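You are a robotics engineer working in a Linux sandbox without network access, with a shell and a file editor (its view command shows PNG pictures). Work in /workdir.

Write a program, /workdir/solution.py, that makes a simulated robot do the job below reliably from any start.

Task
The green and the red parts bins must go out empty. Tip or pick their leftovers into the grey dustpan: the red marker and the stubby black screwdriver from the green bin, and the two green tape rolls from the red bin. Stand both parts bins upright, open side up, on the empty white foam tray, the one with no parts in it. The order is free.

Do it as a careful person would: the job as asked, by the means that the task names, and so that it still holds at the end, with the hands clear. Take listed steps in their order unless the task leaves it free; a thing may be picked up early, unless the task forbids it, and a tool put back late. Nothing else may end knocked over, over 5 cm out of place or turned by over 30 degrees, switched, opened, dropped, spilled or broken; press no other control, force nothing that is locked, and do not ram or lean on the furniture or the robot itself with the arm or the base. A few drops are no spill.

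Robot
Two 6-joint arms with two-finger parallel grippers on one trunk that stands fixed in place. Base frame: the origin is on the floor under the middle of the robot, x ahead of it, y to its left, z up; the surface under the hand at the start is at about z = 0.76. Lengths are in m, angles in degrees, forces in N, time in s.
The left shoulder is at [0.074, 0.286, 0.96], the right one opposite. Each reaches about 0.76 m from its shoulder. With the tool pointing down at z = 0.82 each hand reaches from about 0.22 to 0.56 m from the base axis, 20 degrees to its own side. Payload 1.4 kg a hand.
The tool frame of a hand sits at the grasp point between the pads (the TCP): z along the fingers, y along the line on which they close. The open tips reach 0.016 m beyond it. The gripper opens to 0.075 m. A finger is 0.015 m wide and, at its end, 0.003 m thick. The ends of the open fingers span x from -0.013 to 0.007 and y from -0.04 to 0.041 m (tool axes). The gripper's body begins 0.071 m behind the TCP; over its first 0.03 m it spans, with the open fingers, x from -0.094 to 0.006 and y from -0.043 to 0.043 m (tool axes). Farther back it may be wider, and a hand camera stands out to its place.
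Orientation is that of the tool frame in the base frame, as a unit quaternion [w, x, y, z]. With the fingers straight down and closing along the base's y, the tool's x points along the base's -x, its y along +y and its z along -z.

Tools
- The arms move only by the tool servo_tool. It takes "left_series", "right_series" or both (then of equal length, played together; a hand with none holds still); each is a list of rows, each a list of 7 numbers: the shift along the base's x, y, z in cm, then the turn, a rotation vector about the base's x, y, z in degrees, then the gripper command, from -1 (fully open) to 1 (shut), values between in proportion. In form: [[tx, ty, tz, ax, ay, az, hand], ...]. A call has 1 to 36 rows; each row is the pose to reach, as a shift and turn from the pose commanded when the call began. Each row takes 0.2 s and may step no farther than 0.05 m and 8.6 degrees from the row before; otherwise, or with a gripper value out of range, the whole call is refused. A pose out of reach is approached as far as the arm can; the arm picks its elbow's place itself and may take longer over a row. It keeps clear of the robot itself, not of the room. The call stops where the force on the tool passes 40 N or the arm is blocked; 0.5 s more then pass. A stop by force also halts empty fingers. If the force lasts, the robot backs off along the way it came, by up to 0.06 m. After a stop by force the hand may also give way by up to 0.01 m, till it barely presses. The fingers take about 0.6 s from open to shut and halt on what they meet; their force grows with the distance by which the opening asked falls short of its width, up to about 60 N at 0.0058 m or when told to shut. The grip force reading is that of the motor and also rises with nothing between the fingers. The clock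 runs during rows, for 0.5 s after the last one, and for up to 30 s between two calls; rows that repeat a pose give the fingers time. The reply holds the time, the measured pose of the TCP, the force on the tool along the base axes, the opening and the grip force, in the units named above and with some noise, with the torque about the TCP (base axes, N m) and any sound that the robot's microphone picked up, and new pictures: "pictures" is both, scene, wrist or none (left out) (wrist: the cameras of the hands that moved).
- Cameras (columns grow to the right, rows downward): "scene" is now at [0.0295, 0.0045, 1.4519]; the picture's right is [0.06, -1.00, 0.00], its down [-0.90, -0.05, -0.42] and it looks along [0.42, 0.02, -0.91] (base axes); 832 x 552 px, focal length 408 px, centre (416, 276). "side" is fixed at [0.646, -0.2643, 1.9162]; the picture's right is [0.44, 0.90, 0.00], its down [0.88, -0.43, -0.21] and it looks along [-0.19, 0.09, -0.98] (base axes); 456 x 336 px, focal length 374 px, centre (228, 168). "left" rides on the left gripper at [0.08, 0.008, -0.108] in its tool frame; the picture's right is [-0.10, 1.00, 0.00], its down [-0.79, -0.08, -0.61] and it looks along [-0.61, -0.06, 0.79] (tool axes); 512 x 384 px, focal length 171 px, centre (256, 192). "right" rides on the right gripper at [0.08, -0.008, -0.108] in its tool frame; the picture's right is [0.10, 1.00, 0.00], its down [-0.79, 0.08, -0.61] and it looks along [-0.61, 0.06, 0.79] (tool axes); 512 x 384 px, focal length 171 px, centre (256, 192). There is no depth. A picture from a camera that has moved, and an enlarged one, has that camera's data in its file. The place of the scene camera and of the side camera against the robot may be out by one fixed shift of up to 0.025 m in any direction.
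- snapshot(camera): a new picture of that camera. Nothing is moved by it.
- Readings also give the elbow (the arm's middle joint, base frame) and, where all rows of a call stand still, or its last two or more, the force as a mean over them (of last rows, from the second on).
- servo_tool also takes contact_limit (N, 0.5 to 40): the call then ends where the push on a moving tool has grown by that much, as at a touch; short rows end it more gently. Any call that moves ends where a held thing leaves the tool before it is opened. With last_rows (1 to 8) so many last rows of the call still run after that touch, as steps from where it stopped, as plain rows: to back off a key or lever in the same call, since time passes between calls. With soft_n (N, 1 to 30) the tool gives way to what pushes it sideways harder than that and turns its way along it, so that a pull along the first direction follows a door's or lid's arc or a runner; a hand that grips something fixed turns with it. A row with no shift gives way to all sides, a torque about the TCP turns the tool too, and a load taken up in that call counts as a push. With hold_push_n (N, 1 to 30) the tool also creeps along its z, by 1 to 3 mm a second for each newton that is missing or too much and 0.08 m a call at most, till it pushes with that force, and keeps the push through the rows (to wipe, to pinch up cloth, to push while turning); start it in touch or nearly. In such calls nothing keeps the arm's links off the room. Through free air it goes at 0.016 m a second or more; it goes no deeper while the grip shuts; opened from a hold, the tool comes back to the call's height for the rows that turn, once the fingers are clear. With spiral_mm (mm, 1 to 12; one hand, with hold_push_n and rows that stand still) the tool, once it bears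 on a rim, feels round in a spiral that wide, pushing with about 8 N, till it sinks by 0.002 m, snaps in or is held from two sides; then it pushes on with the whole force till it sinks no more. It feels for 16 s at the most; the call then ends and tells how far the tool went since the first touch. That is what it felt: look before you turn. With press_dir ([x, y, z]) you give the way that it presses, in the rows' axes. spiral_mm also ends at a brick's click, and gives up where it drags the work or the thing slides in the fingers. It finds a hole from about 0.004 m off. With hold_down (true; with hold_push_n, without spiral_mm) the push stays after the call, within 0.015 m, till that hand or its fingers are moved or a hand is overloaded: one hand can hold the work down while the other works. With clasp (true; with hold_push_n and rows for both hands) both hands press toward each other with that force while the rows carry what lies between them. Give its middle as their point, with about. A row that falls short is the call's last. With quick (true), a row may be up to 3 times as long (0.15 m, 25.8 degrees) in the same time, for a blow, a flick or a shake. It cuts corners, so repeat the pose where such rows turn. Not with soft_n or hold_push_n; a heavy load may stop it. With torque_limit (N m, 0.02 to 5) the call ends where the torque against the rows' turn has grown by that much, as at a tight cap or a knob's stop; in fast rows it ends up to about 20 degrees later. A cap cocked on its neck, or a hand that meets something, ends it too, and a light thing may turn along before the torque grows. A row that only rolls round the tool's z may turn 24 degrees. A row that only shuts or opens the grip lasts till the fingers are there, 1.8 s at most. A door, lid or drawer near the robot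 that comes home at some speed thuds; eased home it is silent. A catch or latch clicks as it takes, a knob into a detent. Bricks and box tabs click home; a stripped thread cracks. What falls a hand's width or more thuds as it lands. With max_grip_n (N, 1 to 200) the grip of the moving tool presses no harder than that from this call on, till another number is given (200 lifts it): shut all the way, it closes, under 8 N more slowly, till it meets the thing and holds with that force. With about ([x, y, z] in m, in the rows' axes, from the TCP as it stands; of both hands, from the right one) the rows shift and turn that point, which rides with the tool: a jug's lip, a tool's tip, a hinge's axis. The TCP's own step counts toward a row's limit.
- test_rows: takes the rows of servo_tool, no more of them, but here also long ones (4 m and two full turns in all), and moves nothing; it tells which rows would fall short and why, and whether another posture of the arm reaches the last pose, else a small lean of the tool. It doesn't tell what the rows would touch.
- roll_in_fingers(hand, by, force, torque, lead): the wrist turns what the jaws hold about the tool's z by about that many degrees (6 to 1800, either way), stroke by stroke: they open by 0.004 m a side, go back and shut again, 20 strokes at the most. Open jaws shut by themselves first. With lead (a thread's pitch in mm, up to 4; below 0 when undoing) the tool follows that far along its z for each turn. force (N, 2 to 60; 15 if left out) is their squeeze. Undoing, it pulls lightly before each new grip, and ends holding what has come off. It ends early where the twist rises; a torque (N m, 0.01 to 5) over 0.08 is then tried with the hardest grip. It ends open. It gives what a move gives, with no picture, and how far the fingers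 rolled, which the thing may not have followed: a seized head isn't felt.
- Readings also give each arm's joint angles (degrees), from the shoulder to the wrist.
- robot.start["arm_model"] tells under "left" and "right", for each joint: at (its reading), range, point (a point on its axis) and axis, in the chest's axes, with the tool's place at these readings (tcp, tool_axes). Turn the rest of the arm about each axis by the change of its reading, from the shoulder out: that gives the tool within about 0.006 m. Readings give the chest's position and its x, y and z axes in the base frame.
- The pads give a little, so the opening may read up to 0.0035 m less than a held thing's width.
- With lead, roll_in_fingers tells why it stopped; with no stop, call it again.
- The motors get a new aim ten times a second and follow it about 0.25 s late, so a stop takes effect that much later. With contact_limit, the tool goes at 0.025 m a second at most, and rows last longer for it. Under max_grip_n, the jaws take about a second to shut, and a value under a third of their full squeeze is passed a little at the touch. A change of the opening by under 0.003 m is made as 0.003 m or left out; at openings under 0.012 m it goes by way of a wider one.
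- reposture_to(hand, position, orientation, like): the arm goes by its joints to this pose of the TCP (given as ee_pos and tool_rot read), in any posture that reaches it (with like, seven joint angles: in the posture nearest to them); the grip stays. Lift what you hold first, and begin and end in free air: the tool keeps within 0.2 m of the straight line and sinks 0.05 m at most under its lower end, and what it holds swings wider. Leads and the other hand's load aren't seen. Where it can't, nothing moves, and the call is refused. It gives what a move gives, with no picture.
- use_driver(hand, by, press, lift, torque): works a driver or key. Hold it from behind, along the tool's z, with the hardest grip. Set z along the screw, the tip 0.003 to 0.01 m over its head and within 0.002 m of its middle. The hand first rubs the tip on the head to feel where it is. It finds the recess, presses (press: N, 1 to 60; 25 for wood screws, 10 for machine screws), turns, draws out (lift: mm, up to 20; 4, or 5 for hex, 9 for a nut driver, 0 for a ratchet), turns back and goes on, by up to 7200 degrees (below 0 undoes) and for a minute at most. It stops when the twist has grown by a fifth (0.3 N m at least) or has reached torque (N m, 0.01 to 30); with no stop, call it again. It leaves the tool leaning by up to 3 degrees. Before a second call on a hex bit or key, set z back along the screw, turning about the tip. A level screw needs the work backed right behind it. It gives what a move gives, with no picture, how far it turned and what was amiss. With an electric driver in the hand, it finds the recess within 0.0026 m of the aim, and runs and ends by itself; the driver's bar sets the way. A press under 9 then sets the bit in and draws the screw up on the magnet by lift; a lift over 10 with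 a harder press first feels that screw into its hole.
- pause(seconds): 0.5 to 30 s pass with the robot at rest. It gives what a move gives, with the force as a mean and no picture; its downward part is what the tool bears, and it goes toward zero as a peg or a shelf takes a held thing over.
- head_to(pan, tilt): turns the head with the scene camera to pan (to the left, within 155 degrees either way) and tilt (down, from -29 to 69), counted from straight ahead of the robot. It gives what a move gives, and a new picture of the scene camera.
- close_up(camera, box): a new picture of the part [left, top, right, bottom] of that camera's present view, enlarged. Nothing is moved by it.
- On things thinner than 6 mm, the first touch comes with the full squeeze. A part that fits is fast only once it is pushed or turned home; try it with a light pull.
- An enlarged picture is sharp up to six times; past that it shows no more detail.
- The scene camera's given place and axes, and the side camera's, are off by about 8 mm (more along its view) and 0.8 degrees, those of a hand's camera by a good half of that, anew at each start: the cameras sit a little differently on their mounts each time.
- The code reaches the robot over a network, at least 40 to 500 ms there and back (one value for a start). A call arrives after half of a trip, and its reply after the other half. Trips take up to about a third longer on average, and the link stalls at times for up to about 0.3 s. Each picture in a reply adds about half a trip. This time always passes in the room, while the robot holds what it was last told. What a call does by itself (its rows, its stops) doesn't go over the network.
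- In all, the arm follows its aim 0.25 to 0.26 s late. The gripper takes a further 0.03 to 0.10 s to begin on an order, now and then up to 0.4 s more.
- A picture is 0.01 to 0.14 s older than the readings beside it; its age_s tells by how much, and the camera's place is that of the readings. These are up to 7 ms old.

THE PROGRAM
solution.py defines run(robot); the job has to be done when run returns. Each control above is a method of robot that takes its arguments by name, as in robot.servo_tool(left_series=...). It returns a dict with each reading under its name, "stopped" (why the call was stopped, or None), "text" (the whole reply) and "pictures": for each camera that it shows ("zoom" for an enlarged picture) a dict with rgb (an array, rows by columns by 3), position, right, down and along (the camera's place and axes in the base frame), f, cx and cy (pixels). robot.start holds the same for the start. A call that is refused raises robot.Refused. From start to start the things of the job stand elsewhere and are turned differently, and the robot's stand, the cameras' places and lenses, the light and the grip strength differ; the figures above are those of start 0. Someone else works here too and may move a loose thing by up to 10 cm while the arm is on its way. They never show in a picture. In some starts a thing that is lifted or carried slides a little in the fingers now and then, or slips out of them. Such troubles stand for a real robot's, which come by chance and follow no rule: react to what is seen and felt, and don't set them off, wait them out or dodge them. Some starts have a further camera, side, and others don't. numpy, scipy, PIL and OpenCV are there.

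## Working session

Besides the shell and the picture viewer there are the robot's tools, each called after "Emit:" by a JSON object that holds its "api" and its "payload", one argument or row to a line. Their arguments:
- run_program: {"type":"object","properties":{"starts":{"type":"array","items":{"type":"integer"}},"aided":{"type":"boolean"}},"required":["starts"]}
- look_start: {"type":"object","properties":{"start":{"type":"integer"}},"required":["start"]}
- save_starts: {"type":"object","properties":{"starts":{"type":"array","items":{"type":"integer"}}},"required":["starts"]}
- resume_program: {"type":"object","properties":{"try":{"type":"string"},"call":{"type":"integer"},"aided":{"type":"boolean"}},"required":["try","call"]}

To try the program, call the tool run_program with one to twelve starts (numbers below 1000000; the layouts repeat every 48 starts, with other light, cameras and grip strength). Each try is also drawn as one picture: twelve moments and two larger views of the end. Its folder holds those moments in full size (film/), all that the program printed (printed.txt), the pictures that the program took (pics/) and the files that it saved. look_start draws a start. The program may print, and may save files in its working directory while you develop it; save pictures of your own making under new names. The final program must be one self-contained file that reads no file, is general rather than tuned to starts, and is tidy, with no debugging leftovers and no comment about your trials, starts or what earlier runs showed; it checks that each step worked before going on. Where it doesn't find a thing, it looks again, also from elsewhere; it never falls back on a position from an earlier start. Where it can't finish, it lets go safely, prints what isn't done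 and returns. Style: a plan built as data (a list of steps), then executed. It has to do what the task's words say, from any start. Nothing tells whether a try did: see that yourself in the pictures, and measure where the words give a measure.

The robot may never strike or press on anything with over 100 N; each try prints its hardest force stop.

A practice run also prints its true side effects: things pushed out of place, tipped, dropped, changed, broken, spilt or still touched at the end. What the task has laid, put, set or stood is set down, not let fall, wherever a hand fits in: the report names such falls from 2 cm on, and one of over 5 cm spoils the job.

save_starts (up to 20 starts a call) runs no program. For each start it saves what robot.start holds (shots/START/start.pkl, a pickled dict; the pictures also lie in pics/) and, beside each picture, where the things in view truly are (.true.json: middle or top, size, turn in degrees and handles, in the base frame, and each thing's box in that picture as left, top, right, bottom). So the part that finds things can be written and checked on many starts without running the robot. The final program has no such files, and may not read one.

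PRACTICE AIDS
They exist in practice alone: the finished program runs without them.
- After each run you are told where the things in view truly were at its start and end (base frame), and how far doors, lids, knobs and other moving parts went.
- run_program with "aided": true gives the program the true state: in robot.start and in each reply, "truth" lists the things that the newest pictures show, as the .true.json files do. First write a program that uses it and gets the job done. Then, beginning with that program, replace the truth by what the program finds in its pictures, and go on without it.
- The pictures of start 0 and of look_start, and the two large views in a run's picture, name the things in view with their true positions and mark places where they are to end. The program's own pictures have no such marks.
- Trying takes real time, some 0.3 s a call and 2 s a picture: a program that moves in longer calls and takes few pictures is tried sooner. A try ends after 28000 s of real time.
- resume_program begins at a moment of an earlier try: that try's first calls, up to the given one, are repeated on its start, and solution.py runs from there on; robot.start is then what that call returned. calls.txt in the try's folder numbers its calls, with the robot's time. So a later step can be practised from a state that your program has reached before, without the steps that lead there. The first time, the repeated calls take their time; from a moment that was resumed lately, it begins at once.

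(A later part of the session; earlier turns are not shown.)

```bash
cd /workdir && ls && wc -l src/* && cat build.sh && cat src/a_geom.py
```

```text
__pycache__
build.sh
core.py
pics
runs
shots
solution.py
src
start0
tmp
  216 src/a_geom.py
  342 src/b_view.py
  242 src/c_kin.py
  276 src/d_plan.py
  447 src/e_job.py
   83 src/z_dev.py
 1606 total
#!/bin/bash
# ./build.sh -> dev build with logging;  ./build.sh final -> clean build
cd /workdir; cat src/[a-y]_*.py | grep -v '# DEV$' > core.py
if [ "$1" = final ]; then cp core.py solution.py; else cat src/[a-z]_*.py > solution.py; fi
python3 -m py_compile solution.py && rm -rf __pycache__
"""Empty the red and the green parts bin into the dustpan, and stand both bins on the empty foam tray.

The things are found by fitting their shapes to the pictures. The arm beside the dustpan picks the leftovers out;
the bins are taken by a side wall. The plan at the end lists the steps, and a new look checks each of them.
"""
from collections import namedtuple
from operator import itemgetter

import cv2
import numpy as np
from scipy.spatial.transform import Rotation

BENCH = 0.76
UP = np.array([0.0, 0.0, 1.0])
DOWN = np.diag([-1.0, 1.0, -1.0])
first = itemgetter(0)


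# ---------------------------------------------------------------- geometry

def turn(vector):
    """The rotation matrix of a rotation vector in degrees."""
    return Rotation.from_rotvec(vector, degrees=True).as_matrix()


def turn_vector(matrix):
    return Rotation.from_matrix(matrix).as_rotvec(degrees=True)


def ramp(value, low, high):
    return np.clip((value - low) / (high - low), 0, 1)


def wrap(angle, period=360):
    return (angle + period / 2) % period - period / 2


class Pose:
    """A frame (or an array of frames): its origin, and its axes as the columns of a matrix."""

    def __init__(self, pos=(0, 0, 0), rot=np.eye(3)):
        self.pos, self.rot = np.array(pos, float), np.array(rot, float)

    @staticmethod
    def flat(x, y, z, yaw):
        return Pose(np.stack(np.broadcast_arrays(x, y, z), -1), turn(np.multiply.outer(yaw, UP)))

    def __getitem__(self, index):
        return Pose(self.pos[index], self.rot[index])

    def __matmul__(self, other):
        return Pose(self.pos + (self.rot @ other.pos[..., None])[..., 0], self.rot @ other.rot)

    def inverse(self):
        back = np.swapaxes(self.rot, -1, -2)
        return Pose(-(back @ self.pos[..., None])[..., 0], back)

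    def put(self, points):
        origin = self.pos if self.pos.ndim == 1 else self.pos[:, None]
        return np.asarray(points) @ np.swapaxes(self.rot, -1, -2) + origin

    def local(self, points):
        return (np.asarray(points) - self.pos) @ self.rot

    def moved(self, shift=(0, 0, 0), by=(0, 0, 0)):
        return Pose(self.pos + shift, turn(by) @ self.rot)

    def at_height(self, z):
        return Pose(self.pos * [1, 1, 0] + np.multiply.outer(z, UP), self.rot)

    def toward(self, other, part):
        return self.moved(np.multiply.outer(part, other.pos - self.pos),
                          np.multiply.outer(part, turn_vector(other.rot @ self.rot.T)))

    def gap(self, other):
        return np.linalg.norm(other.pos - self.pos), np.linalg.norm(turn_vector(other.rot @ self.rot.T))

    @property
    def yaw(self):
        return np.degrees(np.arctan2(self.rot[..., 1, 0], self.rot[..., 0, 0]))

    @property
    def tilt(self):
        return np.degrees(np.arccos(np.clip(self.rot[..., 2, 2], -1, 1)))


def combinations(*choices):
    """Every combination of the choices, as one array for each."""
    return [grid.ravel() for grid in np.meshgrid(*choices, indexing="ij")]


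def rounded(half_x, half_y, radius, z):
    """The corner points of a level rectangle with rounded corners."""
    return np.array([(sx * (half_x - radius * (1 - np.cos(a))), sy * (half_y - radius * (1 - np.sin(a))), z)
                     for sx in (1, -1) for sy in (1, -1) for a in np.radians([0, 45, 90])])


def block(xs, ys, zs):
    return np.array([(x, y, z) for x in xs for y in ys for z in zs], float)


def both_sides(solid):
    return [np.array(solid, float), np.array(solid, float) * [1, -1, 1]]


def patch(xs, ys, step=0.003):
    """Points that fill a level rectangle."""
    return block(*[np.linspace(a, b, int(round((b - a) / step)) + 1) for a, b in (xs, ys)], [0])


def rings(*radii):
    angles = np.radians(np.arange(0, 360, 15))
    return np.vstack([np.c_[r * np.cos(angles), r * np.sin(angles), 0 * angles] for r in radii])


def beside(xs, y):
    return both_sides(patch(xs, (y, y)))


# ---------------------------------------------------------------- the shapes of the things

BIN_LENGTH, BIN_WIDTH, BIN_HEIGHT, BIN_SILL, BIN_WALL = 0.1175, 0.075, 0.125, 0.069, 0.003


def bin_solids():
    """A parts bin as convex solids; its x points to the low front wall."""
    def ring(z, inset=0.0):
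        draft = 1 - z / BIN_HEIGHT
        return rounded(BIN_LENGTH - 0.003 * draft - inset, BIN_WIDTH - 0.003 * draft - inset, 0.006 - inset, z)

    wall = np.vstack([ring(z, inset) for z in (BIN_SILL, BIN_HEIGHT) for inset in (0, BIN_WALL)])
    x, y = wall[:, 0], wall[:, 1]
    stub = np.vstack([wall[(x > 0) & (y > 0)], block([0.1145, 0.1168], [0.062], [BIN_SILL, BIN_HEIGHT])])
    return [np.vstack([ring(0), ring(BIN_SILL)]), wall[x < 0], *both_sides(wall[y > 0]), *both_sides(stub)]


def pan_solids():
    """The dustpan as convex solids; its x points from the handle to the lip."""
    side = [(x, y, z) for y in (0.119, 0.1225) for x, z in ((-0.043, 0), (-0.043, 0.049), (0.007, 0.049), (0.161, 0))]
    return [block([-0.043, 0.1715], [-0.1205, 0.1205], [0, 0.002]), *both_sides(side),
            block([-0.043, -0.04], [-0.1225, 0.1225], [0, 0.049]),
            np.vstack([rings(0.011)[:, [2, 0, 1]] + [x, 0, 0.051] for x in (-0.167, -0.04)])]


SOLIDS = {"bin": bin_solids(), "pan": pan_solids(), "bench": [block([0, 0.35], [-0.25, 0.55], [0])],
          "tray": [np.vstack([rounded(0.181, 0.197, 0.012, z) for z in (0, 0.028)])]}
SOLIDS["fingertips"] = both_sides([(0.006, 0.0375, 0.016), (-0.006, 0.0375, 0.016), (0.006, 0.0385, 0.016),
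                                   (-0.006, 0.0385, 0.016), (0.006, 0.0375, -0.03), (-0.044, 0.0375, -0.03),
                                   (0.006, 0.0515, -0.03)])

# Cuts through a finger: place along the tool's z, far end along its x, thickness.
FINGER = [(0.016, -0.007, 0.002), (-0.01, -0.03, 0.009), (-0.033, -0.058, 0.016), (-0.046, -0.091, 0.025),
          (-0.064, -0.091, 0.025)]


def gripper_solids(opening):
    """The fingers and the body of a gripper in its tool frame."""
    cuts = [block([0.007, far], [opening / 2, opening / 2 + thick], [z]) for z, far, thick in FINGER]
    fingers = [solid for pair in zip(cuts, cuts[1:]) for solid in both_sides(np.vstack(pair))]
    return fingers + [block([-0.093, 0.006], [-0.044, 0.044], [-0.056, -0.1]),
                      block([-0.078, -0.013], [-0.03, 0.03], [-0.085, -0.2])]


def camera_solids(hand):
    """The hand camera and its stalk in the tool frame."""
    y = 0.008 if hand == "left" else -0.008
    return [Pose([0.08, y, -0.108], turn([0, -37.6, 0])).put(block([-0.011, 0.011], [-0.0125, 0.0125], [-0.021, 0])),
            block([-0.015, 0.075], [y - 0.008, y + 0.008], [-0.124, -0.115])]


# What stands up from each thing, as boxes (x, y and z limits), and its inner floor (x and y limits, height).
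WALLS = {
    "bin": [((-0.1175, 0.1175), (0.0705, 0.076), (0, 0.125)), ((-0.1175, 0.1175), (-0.076, -0.0705), (0, 0.125)),
            ((-0.1175, -0.1115), (-0.075, 0.075), (0, 0.125)), ((-0.1175, -0.108), (-0.07, 0.07), (0.1, 0.115)),
            ((0.1115, 0.1175), (-0.075, 0.075), (0, BIN_SILL)),
            ((0.113, 0.1175), (0.062, 0.075), (0, 0.125)), ((0.113, 0.1175), (-0.075, -0.062), (0, 0.125))],
    "pan": [((-0.043, -0.04), (-0.1225, 0.1225), (0, 0.049)), ((-0.04, -0.028), (-0.12, 0.12), (0.04, 0.049)),
            ((-0.171, -0.035), (-0.011, 0.011), (0.036, 0.064))] +
           [((x0, x1), ys, (0, z)) for x0, x1, z in ((-0.043, 0.045, 0.049), (0.045, 0.1, 0.037), (0.1, 0.161, 0.019))
            for ys in ((0.119, 0.1225), (-0.1225, -0.119))],
    "tray": [((-0.181, 0.181), ys, (0, 0.028)) for ys in ((0.18, 0.197), (-0.197, -0.18))] +
            [(xs, (-0.197, 0.197), (0, 0.028)) for xs in ((0.165, 0.181), (-0.181, -0.165))]}
FLOORS = {"bin": ((-0.1115, 0.1115), (-0.069, 0.069), 0.004), "pan": ((-0.04, 0.127), (-0.119, 0.119), 0.003),
          "tray": ((-0.165, 0.165), (-0.18, 0.18), 0.02), "bench": ((0.0, 0.35), (-0.25, 0.55), 0.0)}
DARK_LIP = ((0.127, 0.18), (-0.135, 0.135), (0, 0.003))
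WORK_AREA = ((0.2, 0.75), (-0.7, 0.65))


# The leftovers. Each has its number, its body as boxes, the height of its middle and that at which it is seen, a mark
# (a point and its colour) and its looks: colour, points that have it, groups of points that don't, and a weight.
LEFTOVERS = {
    "tape": dict(
        count=2, middle=0.009, height=0.019, mark=((0.025, 0, 0), "green"), turns=range(0, 360, 90),
        body=[((-0.031, 0.031), (-0.016, 0.016), (0, 0.019)), ((-0.016, 0.016), (-0.031, 0.031), (0, 0.019)),
              ((-0.024, 0.024), (-0.024, 0.024), (0, 0.019))],
        looks=[("green", rings(0.0225, 0.026), [rings(0.011, 0.0155)], 0.65),
               ("green", rings(0.025, 0.028), [rings(0.04, 0.045)], 0.35)]),
    "marker": dict(
        count=1, middle=0.009, height=0.009, mark=((0.047, 0, 0), "red"), turns=range(0, 360, 8),
        body=[((-0.0675, 0.0675), (-0.009, 0.009), (0, 0.018))],
        looks=[("red", patch((0.031, 0.064), (-0.006, 0.006)),
                [*beside((0.031, 0.064), 0.015), patch((0.073, 0.079), (-0.006, 0.006)),
                 patch((0.006, 0.018), (-0.006, 0.006))], 0.4),
               ("red", patch((-0.065, -0.059), (-0.004, 0.004)), [patch((-0.05, -0.044), (-0.004, 0.004))], 0.2),
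               ("white", patch((-0.05, 0.02), (-0.005, 0.005)), [patch((0.031, 0.049), (-0.006, 0.006))], 0.2),
               ("white", patch((-0.05, 0.02), (-0.006, 0.006)), [np.vstack(beside((-0.05, 0.02), 0.014))], 0.2)]),
    "screwdriver": dict(
        count=1, middle=0.0165, height=0.0165, mark=((-0.024, 0, 0), "black"), turns=range(0, 360, 8),
        body=[((-0.0475, 0.002), (-0.018, 0.018), (0, 0.034)), ((0, 0.0475), (-0.003, 0.003), (0, 0.02))],
        looks=[("black", patch((-0.044, -0.004), (-0.012, 0.012)),
                [*beside((-0.044, -0.002), 0.024), patch((-0.057, -0.057), (-0.015, 0.015)),
                 np.vstack(beside((0.01, 0.013), 0.01) + beside((0.01, 0.013), 0.015))], 0.8),
               ("black", patch((0.034, 0.046), (-0.001, 0.001), 0.002),
                [np.vstack(beside((0.034, 0.046), 0.008))], 0.1),
               ("grey", patch((0.008, 0.046), (-0.001, 0.001), 0.002),
                [np.vstack(beside((0.012, 0.046), 0.008))], 0.1)])}
```

```bash
cd /workdir && cat src/b_view.py
```

```text
# ---------------------------------------------------------------- pictures

def white_balance(rgb):
    """Gains that make the brightest colourless parts of a picture neutral."""
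    pixels = cv2.GaussianBlur(rgb, (0, 0), 1.0).reshape(-1, 3).astype(np.float32) + 1
    gains = np.ones(3, np.float32)
    for limit in (0.4, 0.2, 0.1):
        even = pixels * gains
        plain = pixels[(np.ptp(even, axis=1) < limit * even.max(1)) & (pixels.max(1) < 245)]
        bright = np.median(plain[plain.sum(1) >= np.percentile(plain.sum(1), 93)], axis=0)
        gains = bright.mean() / bright
    return gains


class View:
    """A picture, the pose of its camera, and how well each pixel matches the colours that matter."""

    def __init__(self, picture, gains):
        axes = np.array([picture[name] for name in ("right", "down", "along")]).T
        self.pose = Pose(picture["position"], Rotation.from_matrix(axes).as_matrix())
        self.f, self.centre = picture["f"], np.array([picture["cx"], picture["cy"]]) - 0.5
        self.rgb = cv2.GaussianBlur(picture["rgb"].astype(np.float32) * (gains / 255).astype(np.float32), (0, 0), 0.7)
        self.shape = self.rgb.shape[:2]
        self.hidden = np.zeros(self.shape, np.float32)
        hue, sat, value = cv2.split(cv2.cvtColor(self.rgb, cv2.COLOR_RGB2HSV))
        value = value / np.percentile(value, 99)
        chroma = sat * value / (value + 0.02)
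        grey = 1 - ramp(chroma, 0.17, 0.32)
        self.colour = {
            "red": ramp(chroma, 0.3, 0.48) * ramp(abs(wrap(hue - 2)), 26, 14),
            "green": ramp(chroma, 0.16, 0.3) * ramp(hue, 70, 90) * ramp(hue, 156, 140),
            "bench": ramp(chroma, 0.2, 0.35) * ramp(hue, 140, 156) * ramp(hue, 215, 200),
            "grey": grey,
            "white": grey * ramp(value, 0.25, 0.42),
            "black": (1 - ramp(chroma, 0.22, 0.38)) * ramp(value, 0.42, 0.3)}

    def pixels(self, points):
        local = self.pose.local(points)
        return local[..., :2] / np.maximum(local[..., 2:], 1e-3) * self.f + self.centre

    @staticmethod
    def read(image, pixels, outside=0.0):
        grid = np.clip(pixels, -9, 2e4).astype(np.float32).reshape(-1, 2)
        rows = np.vstack([grid, np.zeros((1000 - len(grid) % 1000, 2), np.float32)]).reshape(-1, 1000, 2)
        found = cv2.remap(image, rows, None, cv2.INTER_LINEAR, borderValue=outside)
        return found.reshape(-1, *image.shape[2:])[:len(grid)].reshape(pixels.shape[:-1] + image.shape[2:])

    def hulls(self, solids):
        """The outline of each convex solid, in pixels and in the camera's frame."""
        near = 0.012
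        for solid in solids:
            local = self.pose.local(solid)
            front, back = local[local[:, 2] > near], local[local[:, 2] <= near]
            if len(front) == 0:
                continue
            part = (front[:, None, 2:] - near) / (front[:, None, 2:] - back[None, :, 2:])
            local = np.vstack([front, (front[:, None] + part * (back[None] - front[:, None])).reshape(-1, 3)])
            pixels = local[:, :2] / local[:, 2:] * self.f + self.centre
            order = cv2.convexHull(pixels.astype(np.float32), returnPoints=False)[:, 0]
            yield pixels[order], local[order]

    def cover(self, solids, grow=0):
        """The pixels that these solids cover."""
        mask = np.zeros(self.shape, np.uint8)
        for pixels, _ in self.hulls(solids):
            cv2.fillConvexPoly(mask, np.round(pixels * 8).astype(np.int32), 1, shift=3)
        if grow:
            mask = cv2.dilate(mask, cv2.getStructuringElement(cv2.MORPH_ELLIPSE, (2 * grow + 1,) * 2))
        return mask.astype(np.float32)

    def outline(self, solids, step=5.0):
        """Points on the silhouette of these solids, and its outward normals in the picture."""
        points, normals = [np.zeros((0, 3))], [np.zeros((0, 2))]
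        for pixels, local in self.hulls(solids):
            edges = np.roll(pixels, -1, axis=0) - pixels
            for i, length in enumerate(np.linalg.norm(edges, axis=1)):
                a, b = local[i], local[(i + 1) % len(local)]
                if length > step:
                    part = (np.arange(int(length / step))[:, None] + 0.5) / int(length / step)
                    points.append(((1 - part) * a / a[2] + part * b / b[2]) / ((1 - part) / a[2] + part / b[2]))
                    normals.append(np.tile([edges[i, 1] / length, -edges[i, 0] / length], (len(part), 1)))
        points, normals = self.pose.put(np.vstack(points)), np.vstack(normals)
        pixels = self.pixels(points)
        keep = (self.read(self.cover(solids), pixels + 2 * normals, 1.0) < 0.3) & \
               (self.read(self.hidden, pixels, 1.0) < 0.3)
        return points[keep], normals[keep]

    def edge_offsets(self, colour, points, normals, reach):
        """How far along each normal the colour ends, and whether it clearly does."""
        steps = np.arange(-reach - 3, reach + 4)
        lines = self.pixels(points)[:, None] + steps[None, :, None] * normals[:, None]
        level, hidden = self.read(self.colour[colour], lines), self.read(self.hidden, lines, 1.0)
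        count, rows = 2 * reach + 1, np.arange(len(points))
        fall = sum(level[:, k:k + count] - level[:, 4 + k:4 + k + count] for k in range(3)) / 3
        fall *= sum(hidden[:, k:k + count] for k in (0, 3, 6)) < 0.3
        best = np.argmax(fall - 0.25 * abs(steps[3:-3]) / reach, axis=1)
        near = level[rows[:, None], best[:, None] + np.arange(7)]
        drops = np.maximum(near[:, :-1] - near[:, 1:], 0) ** 2 + 1e-6
        return best - reach + drops @ np.arange(-2.5, 3) / drops.sum(1), fall[rows, best] > 0.35


class Thing:
    """A bin, the dustpan or the tray."""

    def __init__(self, name, kind, colour, pose=None):
        self.name, self.kind, self.colour, self.pose = name, kind, colour, pose
        self.match, self.seen = 0.0, 0
        body = np.vstack(SOLIDS[kind][:4])
        self.box = np.c_[body.min(0), body.max(0)]

    def copy_at(self, pose):
        return Thing(self.name, self.kind, self.colour, pose)

    @property
    def top(self):
        return self.pose.pos[2] + self.box[2, 1]

    def solids(self):
        return [self.pose.put(solid) for solid in SOLIDS[self.kind]]

    def walls(self):
        return [(self.pose, box) for box in WALLS.get(self.kind, [])]

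    def holds(self, point, margin=0.0):
        """Whether a point lies over this thing's inner floor."""
        local = self.pose.local(point)
        return all(low + margin <= value <= high - margin for value, (low, high) in zip(local, FLOORS[self.kind][:2]))


def walls_of(things):
    return [wall for thing in things for wall in thing.walls()]


def in_sight(eyes, points, walls):
    """For each eye and each point, whether none of the walls stands between them."""
    clear = np.ones((len(eyes), len(points)), bool)
    for frame, box in walls:
        start = frame.local(eyes)[:, None]
        way = frame.local(points) - start + 1e-9
        ends = np.stack([(limit - start) / way for limit in np.transpose(box)])
        enter, leave = ends.min(0).max(-1), ends.max(0).min(-1)
        clear &= (enter >= leave) | (enter > 0.98) | (leave < 0)
    return clear


def visible_outline(view, thing, others):
    points, normals = view.outline(thing.solids())
    boxes = [(other.pose, other.box + [-0.003, 0.003]) for other in others if other is not thing]
    keep = in_sight(view.pose.pos[None], points, boxes)[0]
    return points[keep], normals[keep]


def align(view, things, camera_play, plays, reaches, pivot=None):
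    """Fit the silhouettes of the things to the picture by moving them and the camera.

    A play is the expected error of a pose: three shifts (m) and three turns (degrees). The camera turns about
    the pivot. The reaches are the search distances in pixels, one for each round.
    """
    pivot = Pose(view.pose.pos if pivot is None else pivot)
    mount, priors = pivot.inverse() @ view.pose, [pivot] + [thing.pose for thing in things]
    play = np.concatenate([camera_play, *plays]).astype(float)
    state = np.zeros(len(play))
    for reach in reaches:
        rows, misses = [np.zeros((0, len(play)))], [np.zeros(0)]
        for k, thing in enumerate(things, 1):
            points, normals = visible_outline(view, thing, things)
            thing.seen, thing.match = len(points), 0.0
            if len(points) == 0:
                continue
            miss, clear = view.edge_offsets(thing.colour, points, normals, reach)
            thing.match = np.mean(clear & (abs(miss) < 2))
            points, normals, local = points[clear], normals[clear], view.pose.local(points[clear])
            slope = np.c_[normals, -np.sum(normals * local[:, :2], axis=1) / local[:, 2]] * view.f / local[:, 2:]
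            slope = slope @ view.pose.rot.T
            row = np.zeros((len(points), len(play)))
            row[:, :6] = -np.c_[slope, np.radians(np.cross(points - pivot.pos - state[:3] * play[:3], slope))]
            row[:, 6 * k:6 * k + 6] = np.c_[slope, np.radians(np.cross(points - thing.pose.pos, slope))]
            rows.append(row * play)
            misses.append(miss[clear])
        rows, misses, change = np.vstack(rows), np.concatenate(misses), np.zeros(len(play))
        for width in (reach / 2, reach / 4, reach / 6):
            weight = 1 / (1 + ((misses - rows @ change) / max(width, 0.8)) ** 2) / (1 + reach / 3) ** 2
            change = np.linalg.solve(rows.T @ (rows * weight[:, None]) + np.eye(len(play)),
                                     rows.T @ (weight * misses) - state)
        state += change
        poses = [prior.moved(move[:3], move[3:]) for prior, move in zip(priors, (state * play).reshape(-1, 6))]
        view.pose = poses[0] @ mount
        for thing, pose in zip(things, poses[1:]):
            thing.pose = pose


def level_play(shift, yaw):
    """The play of a thing that stands on a level top."""
    return [shift, shift, 0, 0, 0, yaw]


def outline_match(view, thing, others):
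    """How much of a thing's visible silhouette the picture bears out."""
    points, normals = visible_outline(view, thing, others)
    if len(points) < 30:
        return 0.0
    miss, clear = view.edge_offsets(thing.colour, points, normals, 3)
    return np.mean(clear * ramp(abs(miss), 3, 0.5))


def refit(view, thing, pose, others):
    """Fit a thing's silhouette near a pose, trying places along its length and a bin both ways round: match, pose."""
    fits = []
    for along, flip in zip(*combinations(np.linspace(-0.1, 0.1, 9), [0, 180] if thing.kind == "bin" else [0])):
        trial = thing.copy_at(pose.moved(along * pose.rot[:, 0], flip * UP))
        align(view, [trial], np.zeros(6), [level_play(0.02, 8)], [8, 5, 3, 3])
        fits.append((outline_match(view, trial, others) - min(2 * abs(along), 0.1) - 0.02 * (flip > 0), trial.pose))
    return max(fits, key=first)


def bench_edge(view):
    """How far ahead of the robot the bench begins."""
    xs = np.arange(0.1, 0.6, 0.002)
    lines = block(xs, np.arange(-0.6, 0.6, 0.01), [BENCH]).reshape(len(xs), -1, 3)
    share = view.read(view.colour["bench"], view.pixels(lines)).mean(1)
    return xs[np.argmax(share > 0.15)]


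def search(view, thing, others, height):
    """Look for a thing all over the bench: the likeliest blobs of its colour, then its silhouette in every turn."""
    cell, (xs, ys) = 0.005, WORK_AREA
    grid = block(np.arange(xs[0] - 0.2, xs[1] + 0.3, cell), np.arange(ys[0] - 0.3, ys[1] + 0.3, cell), [0])
    grid = grid.reshape(len(np.unique(grid[:, 0])), -1, 3)
    middle, half = thing.box.mean(1), np.ptp(thing.box, axis=1) / 2
    plan = view.read(view.colour[thing.colour] * (1 - view.hidden), view.pixels(grid + UP * (BENCH + middle[2])))
    inner, outer = (int(2 * size / cell) | 1 for size in (half[:2].min(), half[:2].max() + 0.04))
    blobs = 1.6 * cv2.blur(plan, (inner, inner)) - cv2.blur(plan, (outer, outer))
    blobs[(grid[..., 0] < xs[0]) | (grid[..., 0] > xs[1]) | (grid[..., 1] < ys[0]) | (grid[..., 1] > ys[1])] = -1
    best = (-1, None)
    for _ in range(3):
        centre = grid[np.unravel_index(np.argmax(blobs), blobs.shape)]
        blobs[np.linalg.norm(grid - centre, axis=2) < 0.1] = -1
        for yaw in range(-90, 90 if thing.kind == "tray" else 270, 30):
            pose = Pose.flat(*centre[:2], height(centre), yaw)
            trial = thing.copy_at(pose.moved(-pose.rot @ (middle * [1, 1, 0])))
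            align(view, [trial], np.zeros(6), [[0.05, 0.05, 0.01, 0, 0, 30]], [20, 16, 12, 8, 5, 3, 3])
            best = max(best, (outline_match(view, trial, others), trial.pose), key=first)
        if best[0] > 0.65:
            break
    return best[1]


def floor_in_view(view, home, things, model):
    """The pixels that would show a leftover on a thing's floor: not behind walls, nor by grazing rays."""
    (xs, ys, floor), eye, walls = FLOORS[home.kind], view.pose.pos, walls_of(things)
    if model["mark"][1] == "black":
        walls += [(thing.pose, DARK_LIP) for thing in things if thing.kind == "pan"]
    level = home.pose.pos[2] + floor + model["height"]
    lowest = 0 if home.kind == "bench" else level
    walls = [pose.put(block(x, y, (np.clip(lowest - pose.pos[2], *z), z[1]))) for pose, (x, y, z) in walls]
    steep = view.cover([rings(1.5 * (eye[2] - level)) + [*eye[:2], level]])
    free = 1 - np.maximum(view.hidden, view.cover(walls, 1))
    return view.cover([home.pose.put(block(xs, ys, [floor + model["height"]]))]) * steep * free


SEEN = 0.45


class Leftover:
    """A leftover, the thing that it lies on or in, its pose in that thing's frame, and how clearly it was seen there."""

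    def __init__(self, kind, home, local, score):
        self.kind, self.home, self.local, self.score = kind, home, local, score

    @property
    def pose(self):
        return self.home.pose @ self.local

    @property
    def in_pan(self):
        return self.home.kind == "pan" and self.local.pos[0] < 0.1

    def walls(self):
        return [(self.pose, box) for box in LEFTOVERS[self.kind]["body"]]

    def distance(self, other):
        return np.linalg.norm(self.pose.pos - other.pose.pos)

    def part_shown(self, view, things):
        """How much of it would have to show in this picture."""
        model = LEFTOVERS[self.kind]
        points = self.pose.put(model["looks"][0][1] + UP * model["height"])
        return view.read(floor_in_view(view, self.home, things, model), view.pixels(points)).mean()


def spot(view, kind, home, things):
    """The leftovers of one kind that a picture shows on or in a thing."""
    model, (xs, ys, floor) = LEFTOVERS[kind], FLOORS[home.kind]
    plane = home.pose @ Pose(UP * (floor + model["height"]))
    shown = floor_in_view(view, home, things, model)
    layers = {name: np.dstack([view.colour[name] * shown, shown]) for name, *_ in model["looks"]}

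    def placed(points, centres, yaws):
        return centres[:, None] + np.einsum("nij,pj->npi", turn(yaws[:, None] * UP), points)

    def sample(name, *placing):
        return view.read(layers[name], view.pixels(plane.put(placed(*placing)))).mean(1).T

    def rate(centres, yaws):
        score, seen = 0, 0
        for name, inside, outsides, weight in model["looks"]:
            hit, part = sample(name, inside, centres, yaws)
            around = [sample(name, outside, centres, yaws) for outside in outsides]
            spills = [(spill + 0.02) / (rim + 0.08) for spill, rim in around]
            score += weight * (1.1 * hit / (part + 0.1) - (np.mean(spills, axis=0) + np.max(spills, axis=0)) / 2)
            seen += weight * part
        return score * ramp(seen, 0.15, 0.45)

    marks, (mark, colour) = patch(xs, ys, 0.004), model["mark"]
    marks = marks[view.read(layers[colour], view.pixels(plane.put(marks)))[:, 0] > 0.5]
    if colour == home.colour or len(marks) == 0:
        return []
    yaws = np.tile(np.array(model["turns"], float), len(marks))
    marks = np.repeat(marks, len(model["turns"]), axis=0)
    centres = marks - turn(yaws[:, None] * UP) @ mark
    body = placed(np.vstack([block(*box) for box in model["body"]]), centres, yaws)
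    low, high = np.array([xs[0], ys[0]]), np.array([np.inf if home.kind == "pan" else xs[1], ys[1]])
    fits = np.all((body[..., :2] > low - 0.008) & (body[..., :2] < high + 0.008), axis=(1, 2))
    scores = np.zeros(len(yaws))
    for part in np.array_split(np.flatnonzero(fits), fits.sum() // 5000 + 1) if fits.any() else []:
        scores[part] = rate(centres[part], yaws[part])
    found = []
    while scores.max() > 0.3 and len(found) <= model["count"]:
        centre, yaw = centres[np.argmax(scores)], yaws[np.argmax(scores)]
        for span in (0.004, 0.002):
            steps = np.linspace(-span, span, 7)
            near = block(steps, steps, [0] if kind == "tape" else steps * 2000)
            score = rate(centre + near * [1, 1, 0], yaw + near[:, 2])
            weight = np.exp((score - score.max()) / 0.01)
            shift = weight @ near / weight.sum()
            centre, yaw = centre + shift * [1, 1, 0], yaw + shift[2]
        scores[np.linalg.norm(centres - centre, axis=1) < 0.05] = 0
        scores[np.linalg.norm(marks - centre - turn(yaw * UP) @ mark, axis=1) < 0.03] *= kind == "tape"
        found.append(Leftover(kind, home, Pose.flat(*centre[:2], floor, yaw * (kind != "tape")), score.max()))
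    return [item for item in found if item.score > SEEN + 0.08 * (home.kind == "bench")]
```

```bash
cd /workdir && cat src/c_kin.py
```

```text
# ---------------------------------------------------------------- the arms

SIDE = {"left": 1, "right": -1}
UPPER_ARM, FOREARM, FOREARM_BEND, WRIST_LINK = 0.264, 0.2522, np.radians(13.76), 0.074
WRIST_TO_TCP = np.array([0.044, 0.0, 0.1663])


def arm_base(hand):
    return np.array([0.06, 0.3 * SIDE[hand], 0.9602])


def joints_for(hand, poses):
    """Joint angles (degrees, both arms counted alike) for tool poses, and the slack left in the arm's stretch."""
    tx, tz = poses.rot[..., :, 0], poses.rot[..., :, 2]
    wrist = poses.pos - poses.rot @ WRIST_TO_TCP - arm_base(hand)
    swing = np.arctan2(wrist[..., 1], wrist[..., 0])
    c, s = np.cos(swing), np.sin(swing)
    pitch = np.arctan2(-tz[..., 2], tz[..., 0] * c + tz[..., 1] * s)
    out = np.hypot(wrist[..., 0], wrist[..., 1]) - 0.02 - WRIST_LINK * np.cos(pitch)
    high = wrist[..., 2] + WRIST_LINK * np.sin(pitch)
    span = np.hypot(out, high)
    bend = np.arccos(np.clip((span ** 2 - UPPER_ARM ** 2 - FOREARM ** 2) / (2 * UPPER_ARM * FOREARM), -1, 1))
    shoulder = np.arctan2(out, high) - np.arctan2(FOREARM * np.sin(bend), UPPER_ARM + FOREARM * np.cos(bend))
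    elbow = bend + FOREARM_BEND
    level = np.stack([-np.sin(pitch) * c, -np.sin(pitch) * s, -np.cos(pitch)], -1)
    roll = np.arctan2(np.sum(np.cross(level, tx) * tz, -1), np.sum(level * tx, -1))
    aside = np.arcsin(np.clip(tz[..., 1] * c - tz[..., 0] * s, -1, 1))
    angles = np.stack([swing, shoulder, elbow, pitch - shoulder - elbow + np.pi / 2, aside, roll], -1)
    return np.degrees(angles), UPPER_ARM + FOREARM - span


def pose_for(hand, angles):
    swing, shoulder, elbow, flex, aside, roll = np.radians(angles)
    pitch, fore = shoulder + elbow + flex - np.pi / 2, shoulder + elbow - FOREARM_BEND
    out = 0.02 + UPPER_ARM * np.sin(shoulder) + FOREARM * np.sin(fore) + WRIST_LINK * np.cos(pitch)
    high = UPPER_ARM * np.cos(shoulder) + FOREARM * np.cos(fore) - WRIST_LINK * np.sin(pitch)
    rot = (Rotation.from_euler("ZYZ", [swing, pitch, aside]) * Rotation.from_euler("YZ", [np.pi / 2, roll])).as_matrix()
    return Pose(arm_base(hand) + [out * np.cos(swing), out * np.sin(swing), high] + rot @ WRIST_TO_TCP, rot)


def reach_margin(hand, poses):
    """How well within the arm's reach tool poses lie: 0 at its limit, 1 when at ease."""
    angles, slack = joints_for(hand, poses)
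    return np.min([slack / 0.03, (88 - abs(angles[..., 3])) / 12, (118 - abs(angles[..., 5])) / 15,
                   (70 - abs(angles[..., 4])) / 15, (150 - angles[..., 2]) / 15, (angles[..., 1] + 40) / 15], axis=0)


class Trouble(Exception):
    """Something did not go as planned: the step has to begin again with a new look."""


class Arm:
    """One arm. Its poses are those in the frame of the things: the readings plus the error last seen by its camera."""

    FRICTION = np.array([0.15, 0.45, 0.45, 0.25, 0.25, 0.25])
    RAISED = np.array([0, 8, 88, 72, 0, 0])
    WIDEST = 0.075

    def __init__(self, robot, hand):
        self.robot, self.hand, self.reply = robot, hand, robot.start
        self.shift, self.twist, self.lead = np.zeros(3), np.zeros(3), np.zeros(6)
        self.opening, self.located_at = self.WIDEST, np.full(3, 9.0)
        picture = robot.start["pictures"][hand]
        self.gains = white_balance(picture["rgb"])
        view = View(picture, self.gains)
        view.pose = self.read.inverse() @ view.pose
        view.hidden[int(0.64 * view.shape[0]):] = 1
        align(view, [Thing("fingertips", "fingertips", "black", Pose())], [0.005] * 3 + [0.45] * 3, [np.zeros(6)],
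              [14, 10, 7, 5, 3, 3])
        self.mount = view.pose

    @property
    def read(self):
        w, x, y, z = self.reply[self.hand + "_tool_rot"]
        return Pose(self.reply[self.hand + "_ee_pos"], Rotation.from_quat([x, y, z, w]).as_matrix())

    @property
    def pose(self):
        return self.read.moved(self.shift, self.twist)

    @property
    def angles(self):
        return joints_for(self.hand, self.read)[0]

    @property
    def width(self):
        return self.reply[self.hand + "_width"]

    def as_read(self, poses):
        return poses.moved(-self.shift, -self.twist)

    def margin(self, poses):
        return reach_margin(self.hand, self.as_read(poses))

    def drawn_in(self, pose):
        """This pose, moved toward the shoulder as far as it takes to reach it."""
        poses = pose.toward(Pose(arm_base(self.hand), pose.rot).at_height(pose.pos[2]), np.arange(0, 0.3, 0.01))
        return poses[np.argmax(self.margin(poses) > 0.2)]

    def locate(self, pose):
        """Take it that the tool truly is at this pose."""
        self.shift, self.twist = pose.pos - self.read.pos, turn_vector(pose.rot @ self.read.rot.T)
        self.located_at = pose.pos

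    @property
    def doubt(self):
        """The likely error of the tool's pose, which grows with the way since it was last seen."""
        way = min(np.linalg.norm(self.pose.pos - self.located_at), 0.35)
        return np.repeat([0.003 + 0.04 * way, 1 + 6 * way], 3)

    def solids(self):
        """Rough solids round the arm and its gripper."""
        joints = [arm_base(self.hand), np.array(self.reply[self.hand + "_elbow"]), self.read.put(-WRIST_TO_TCP)]
        ball = block(*[[-0.05, 0.05]] * 3)
        return [np.vstack([ball + a, ball + b]) for a, b in zip(joints, joints[1:])] + \
               [self.pose.put(solid) for solid in gripper_solids(self.width) + camera_solids(self.hand)]

    def view(self):
        self.order([np.zeros(6)], pictures="wrist")
        view = View(self.reply["pictures"][self.hand], self.gains)
        view.pose = self.mount
        view.hidden = view.cover(gripper_solids(self.width), 3)
        view.pose = self.pose @ self.mount
        return view

    def hold_on(self, thing, taken):
        """The tool's pose in the frame of the thing that it holds, which may have slid since it was taken."""
        view, shape = self.view(), thing.copy_at(Pose())
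        view.pose = taken @ self.mount
        align(view, [shape], [0.008, 0.001, 0.012, 1, 5, 1], [np.zeros(6)], [40, 30, 20, 12, 8, 5, 3], taken.pos)
        DEV.hold(self, view, shape, taken)  # DEV
        return view.pose @ self.mount.inverse() if shape.seen > 30 and shape.match > 0.3 else taken

    def order(self, rows, **options):
        series = [[*map(float, row), float(1 - 2 * self.opening / self.WIDEST)] for row in rows]
        try:
            self.reply = self.robot.servo_tool(**{self.hand + "_series": series}, **options)
        except self.robot.Refused as refusal:
            raise Trouble(f"a move was refused: {refusal}")
        return self.reply["stopped"]

    def follow(self, path, **options):
        """Run through joint angles, each joint led by its friction. Tells why the arm stopped, if it did."""
        for done in range(0, len(path), 36):
            at, rows = self.angles, []
            start = pose_for(self.hand, at + self.lead)
            for angles in path[done:done + 36]:
                self.lead, at = np.clip(self.lead + 4 * (angles - at), -self.FRICTION, self.FRICTION), angles
                pose = pose_for(self.hand, angles + self.lead)
                rows.append([*100 * (pose.pos - start.pos), *turn_vector(pose.rot @ start.rot.T)])
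            stopped = self.order(rows, **options)
            if stopped:
                self.lead = np.zeros(6)
                return stopped

    def line(self, goals, step):
        """The joint angles along straight lines through the goals, the tool turning the way that the joints allow."""
        path, start = [], self.read
        for goal in map(self.as_read, goals):
            if reach_margin(self.hand, goal) < -0.02:
                raise Trouble("a pose is out of reach")
            before, after = (joints_for(self.hand, pose)[0] for pose in (start, goal))
            distance, angle = start.gap(goal)
            count = int(max(distance, angle / 200, abs(after[5] - before[5]) / 200) / step) + 1
            rots = [pose_for(self.hand, angles).rot for angles in np.linspace(before, after, count + 1)[1:]]
            path += list(joints_for(self.hand, Pose(np.linspace(start.pos, goal.pos, count + 1)[1:], rots))[0])
            start = goal
        return path

    def run(self, path):
        stopped = self.follow(path + path[-1:])
        if stopped:
            raise Trouble(f"the {self.hand} arm stopped: {stopped}")

    def glide(self, *goals, step=0.02):
        """Go straight through some poses, and on to the last one if the soft joints stay well short of it."""
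        self.run(self.line(goals, step))
        if self.pose.gap(goals[-1])[0] > 0.008:
            self.run(self.line(goals[-1:], step))

    def settle(self, goal, step=0.02):
        """Go straight to a pose and correct what the soft joints leave of the way."""
        for _ in range(4):
            distance, angle = self.pose.gap(goal)
            if distance > 0.0017 or angle > 0.8:
                self.run(self.line([goal], step))
        DEV.say("   settle", np.round(self.pose.pos - goal.pos, 4), round(self.pose.gap(goal)[1], 1))  # DEV

    def lower(self, goal, press=0.0, tries=4):
        """Go down slowly to a pose, aiming `press` beyond it. Tells how far above it the hand ends.

        Friction in the joints can look like a touch, so a touch counts when a second try gets no farther;
        the push that has built up is then taken off again.
        """
        left, excess = np.inf, np.zeros(6)
        for _ in range(tries):
            path, last = self.line([goal.moved(-press * UP)], 0.005), left
            stopped = self.follow(path, contact_limit=20)
            left, excess = self.pose.pos[2] - goal.pos[2], (excess + path[-1] - self.angles) * (not stopped)
            DEV.say("   lower", stopped and stopped[:160], np.round(self.pose.pos - goal.pos, 4), self.reply[self.hand + "_contact_force"])  # DEV
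            if left < 0.004:
                return left
            if last - left < (0.004 if stopped else last / 2):
                break
        self.follow(np.linspace(self.angles, self.angles - 0.7 * excess, 4))
        DEV.say("   eased", np.round(self.pose.pos - goal.pos, 4), self.reply[self.hand + "_contact_force"])  # DEV
        return left

    def swing(self, *stations):
        """Go through free air by the joints."""
        path, start = [], self.angles
        for angles in stations:
            count = int(max(abs(angles - start) @ [1, 1, 1, 0.5, 0.5, 0] / 4.5, abs(angles - start).sum() / 7)) + 1
            path += list(np.linspace(start, angles, count + 1)[1:])
            start = angles
        self.run(path)

    def raised(self, swing):
        return self.RAISED + [swing, 0, 0, 0, 0, 0]

    def travel(self, goal, opening):
        """Go to a pose above the things, by way of a raised and drawn-in posture if it is far."""
        self.opening, angles = opening, joints_for(self.hand, self.as_read(goal))[0]
        if self.pose.gap(goal)[0] > 0.1:
            self.swing(self.raised(self.angles[0]), self.raised(angles[0]), angles)
        else:
            self.glide(goal)

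    def park(self):
        parked = self.raised({"left": 35, "right": -55}[self.hand])
        if abs(self.angles - parked).max() > 5:
            self.swing(self.raised(self.angles[0]), parked)

    @property
    def loaded(self):
        return self.opening == 0 and self.width > 0.0012 and self.reply[self.hand + "_grasp_force"] > 5

    def grip(self, opening, force=200):
        self.opening = min(opening, self.WIDEST)
        self.order([np.zeros(6)] * (3 if opening else 7), max_grip_n=force)
```

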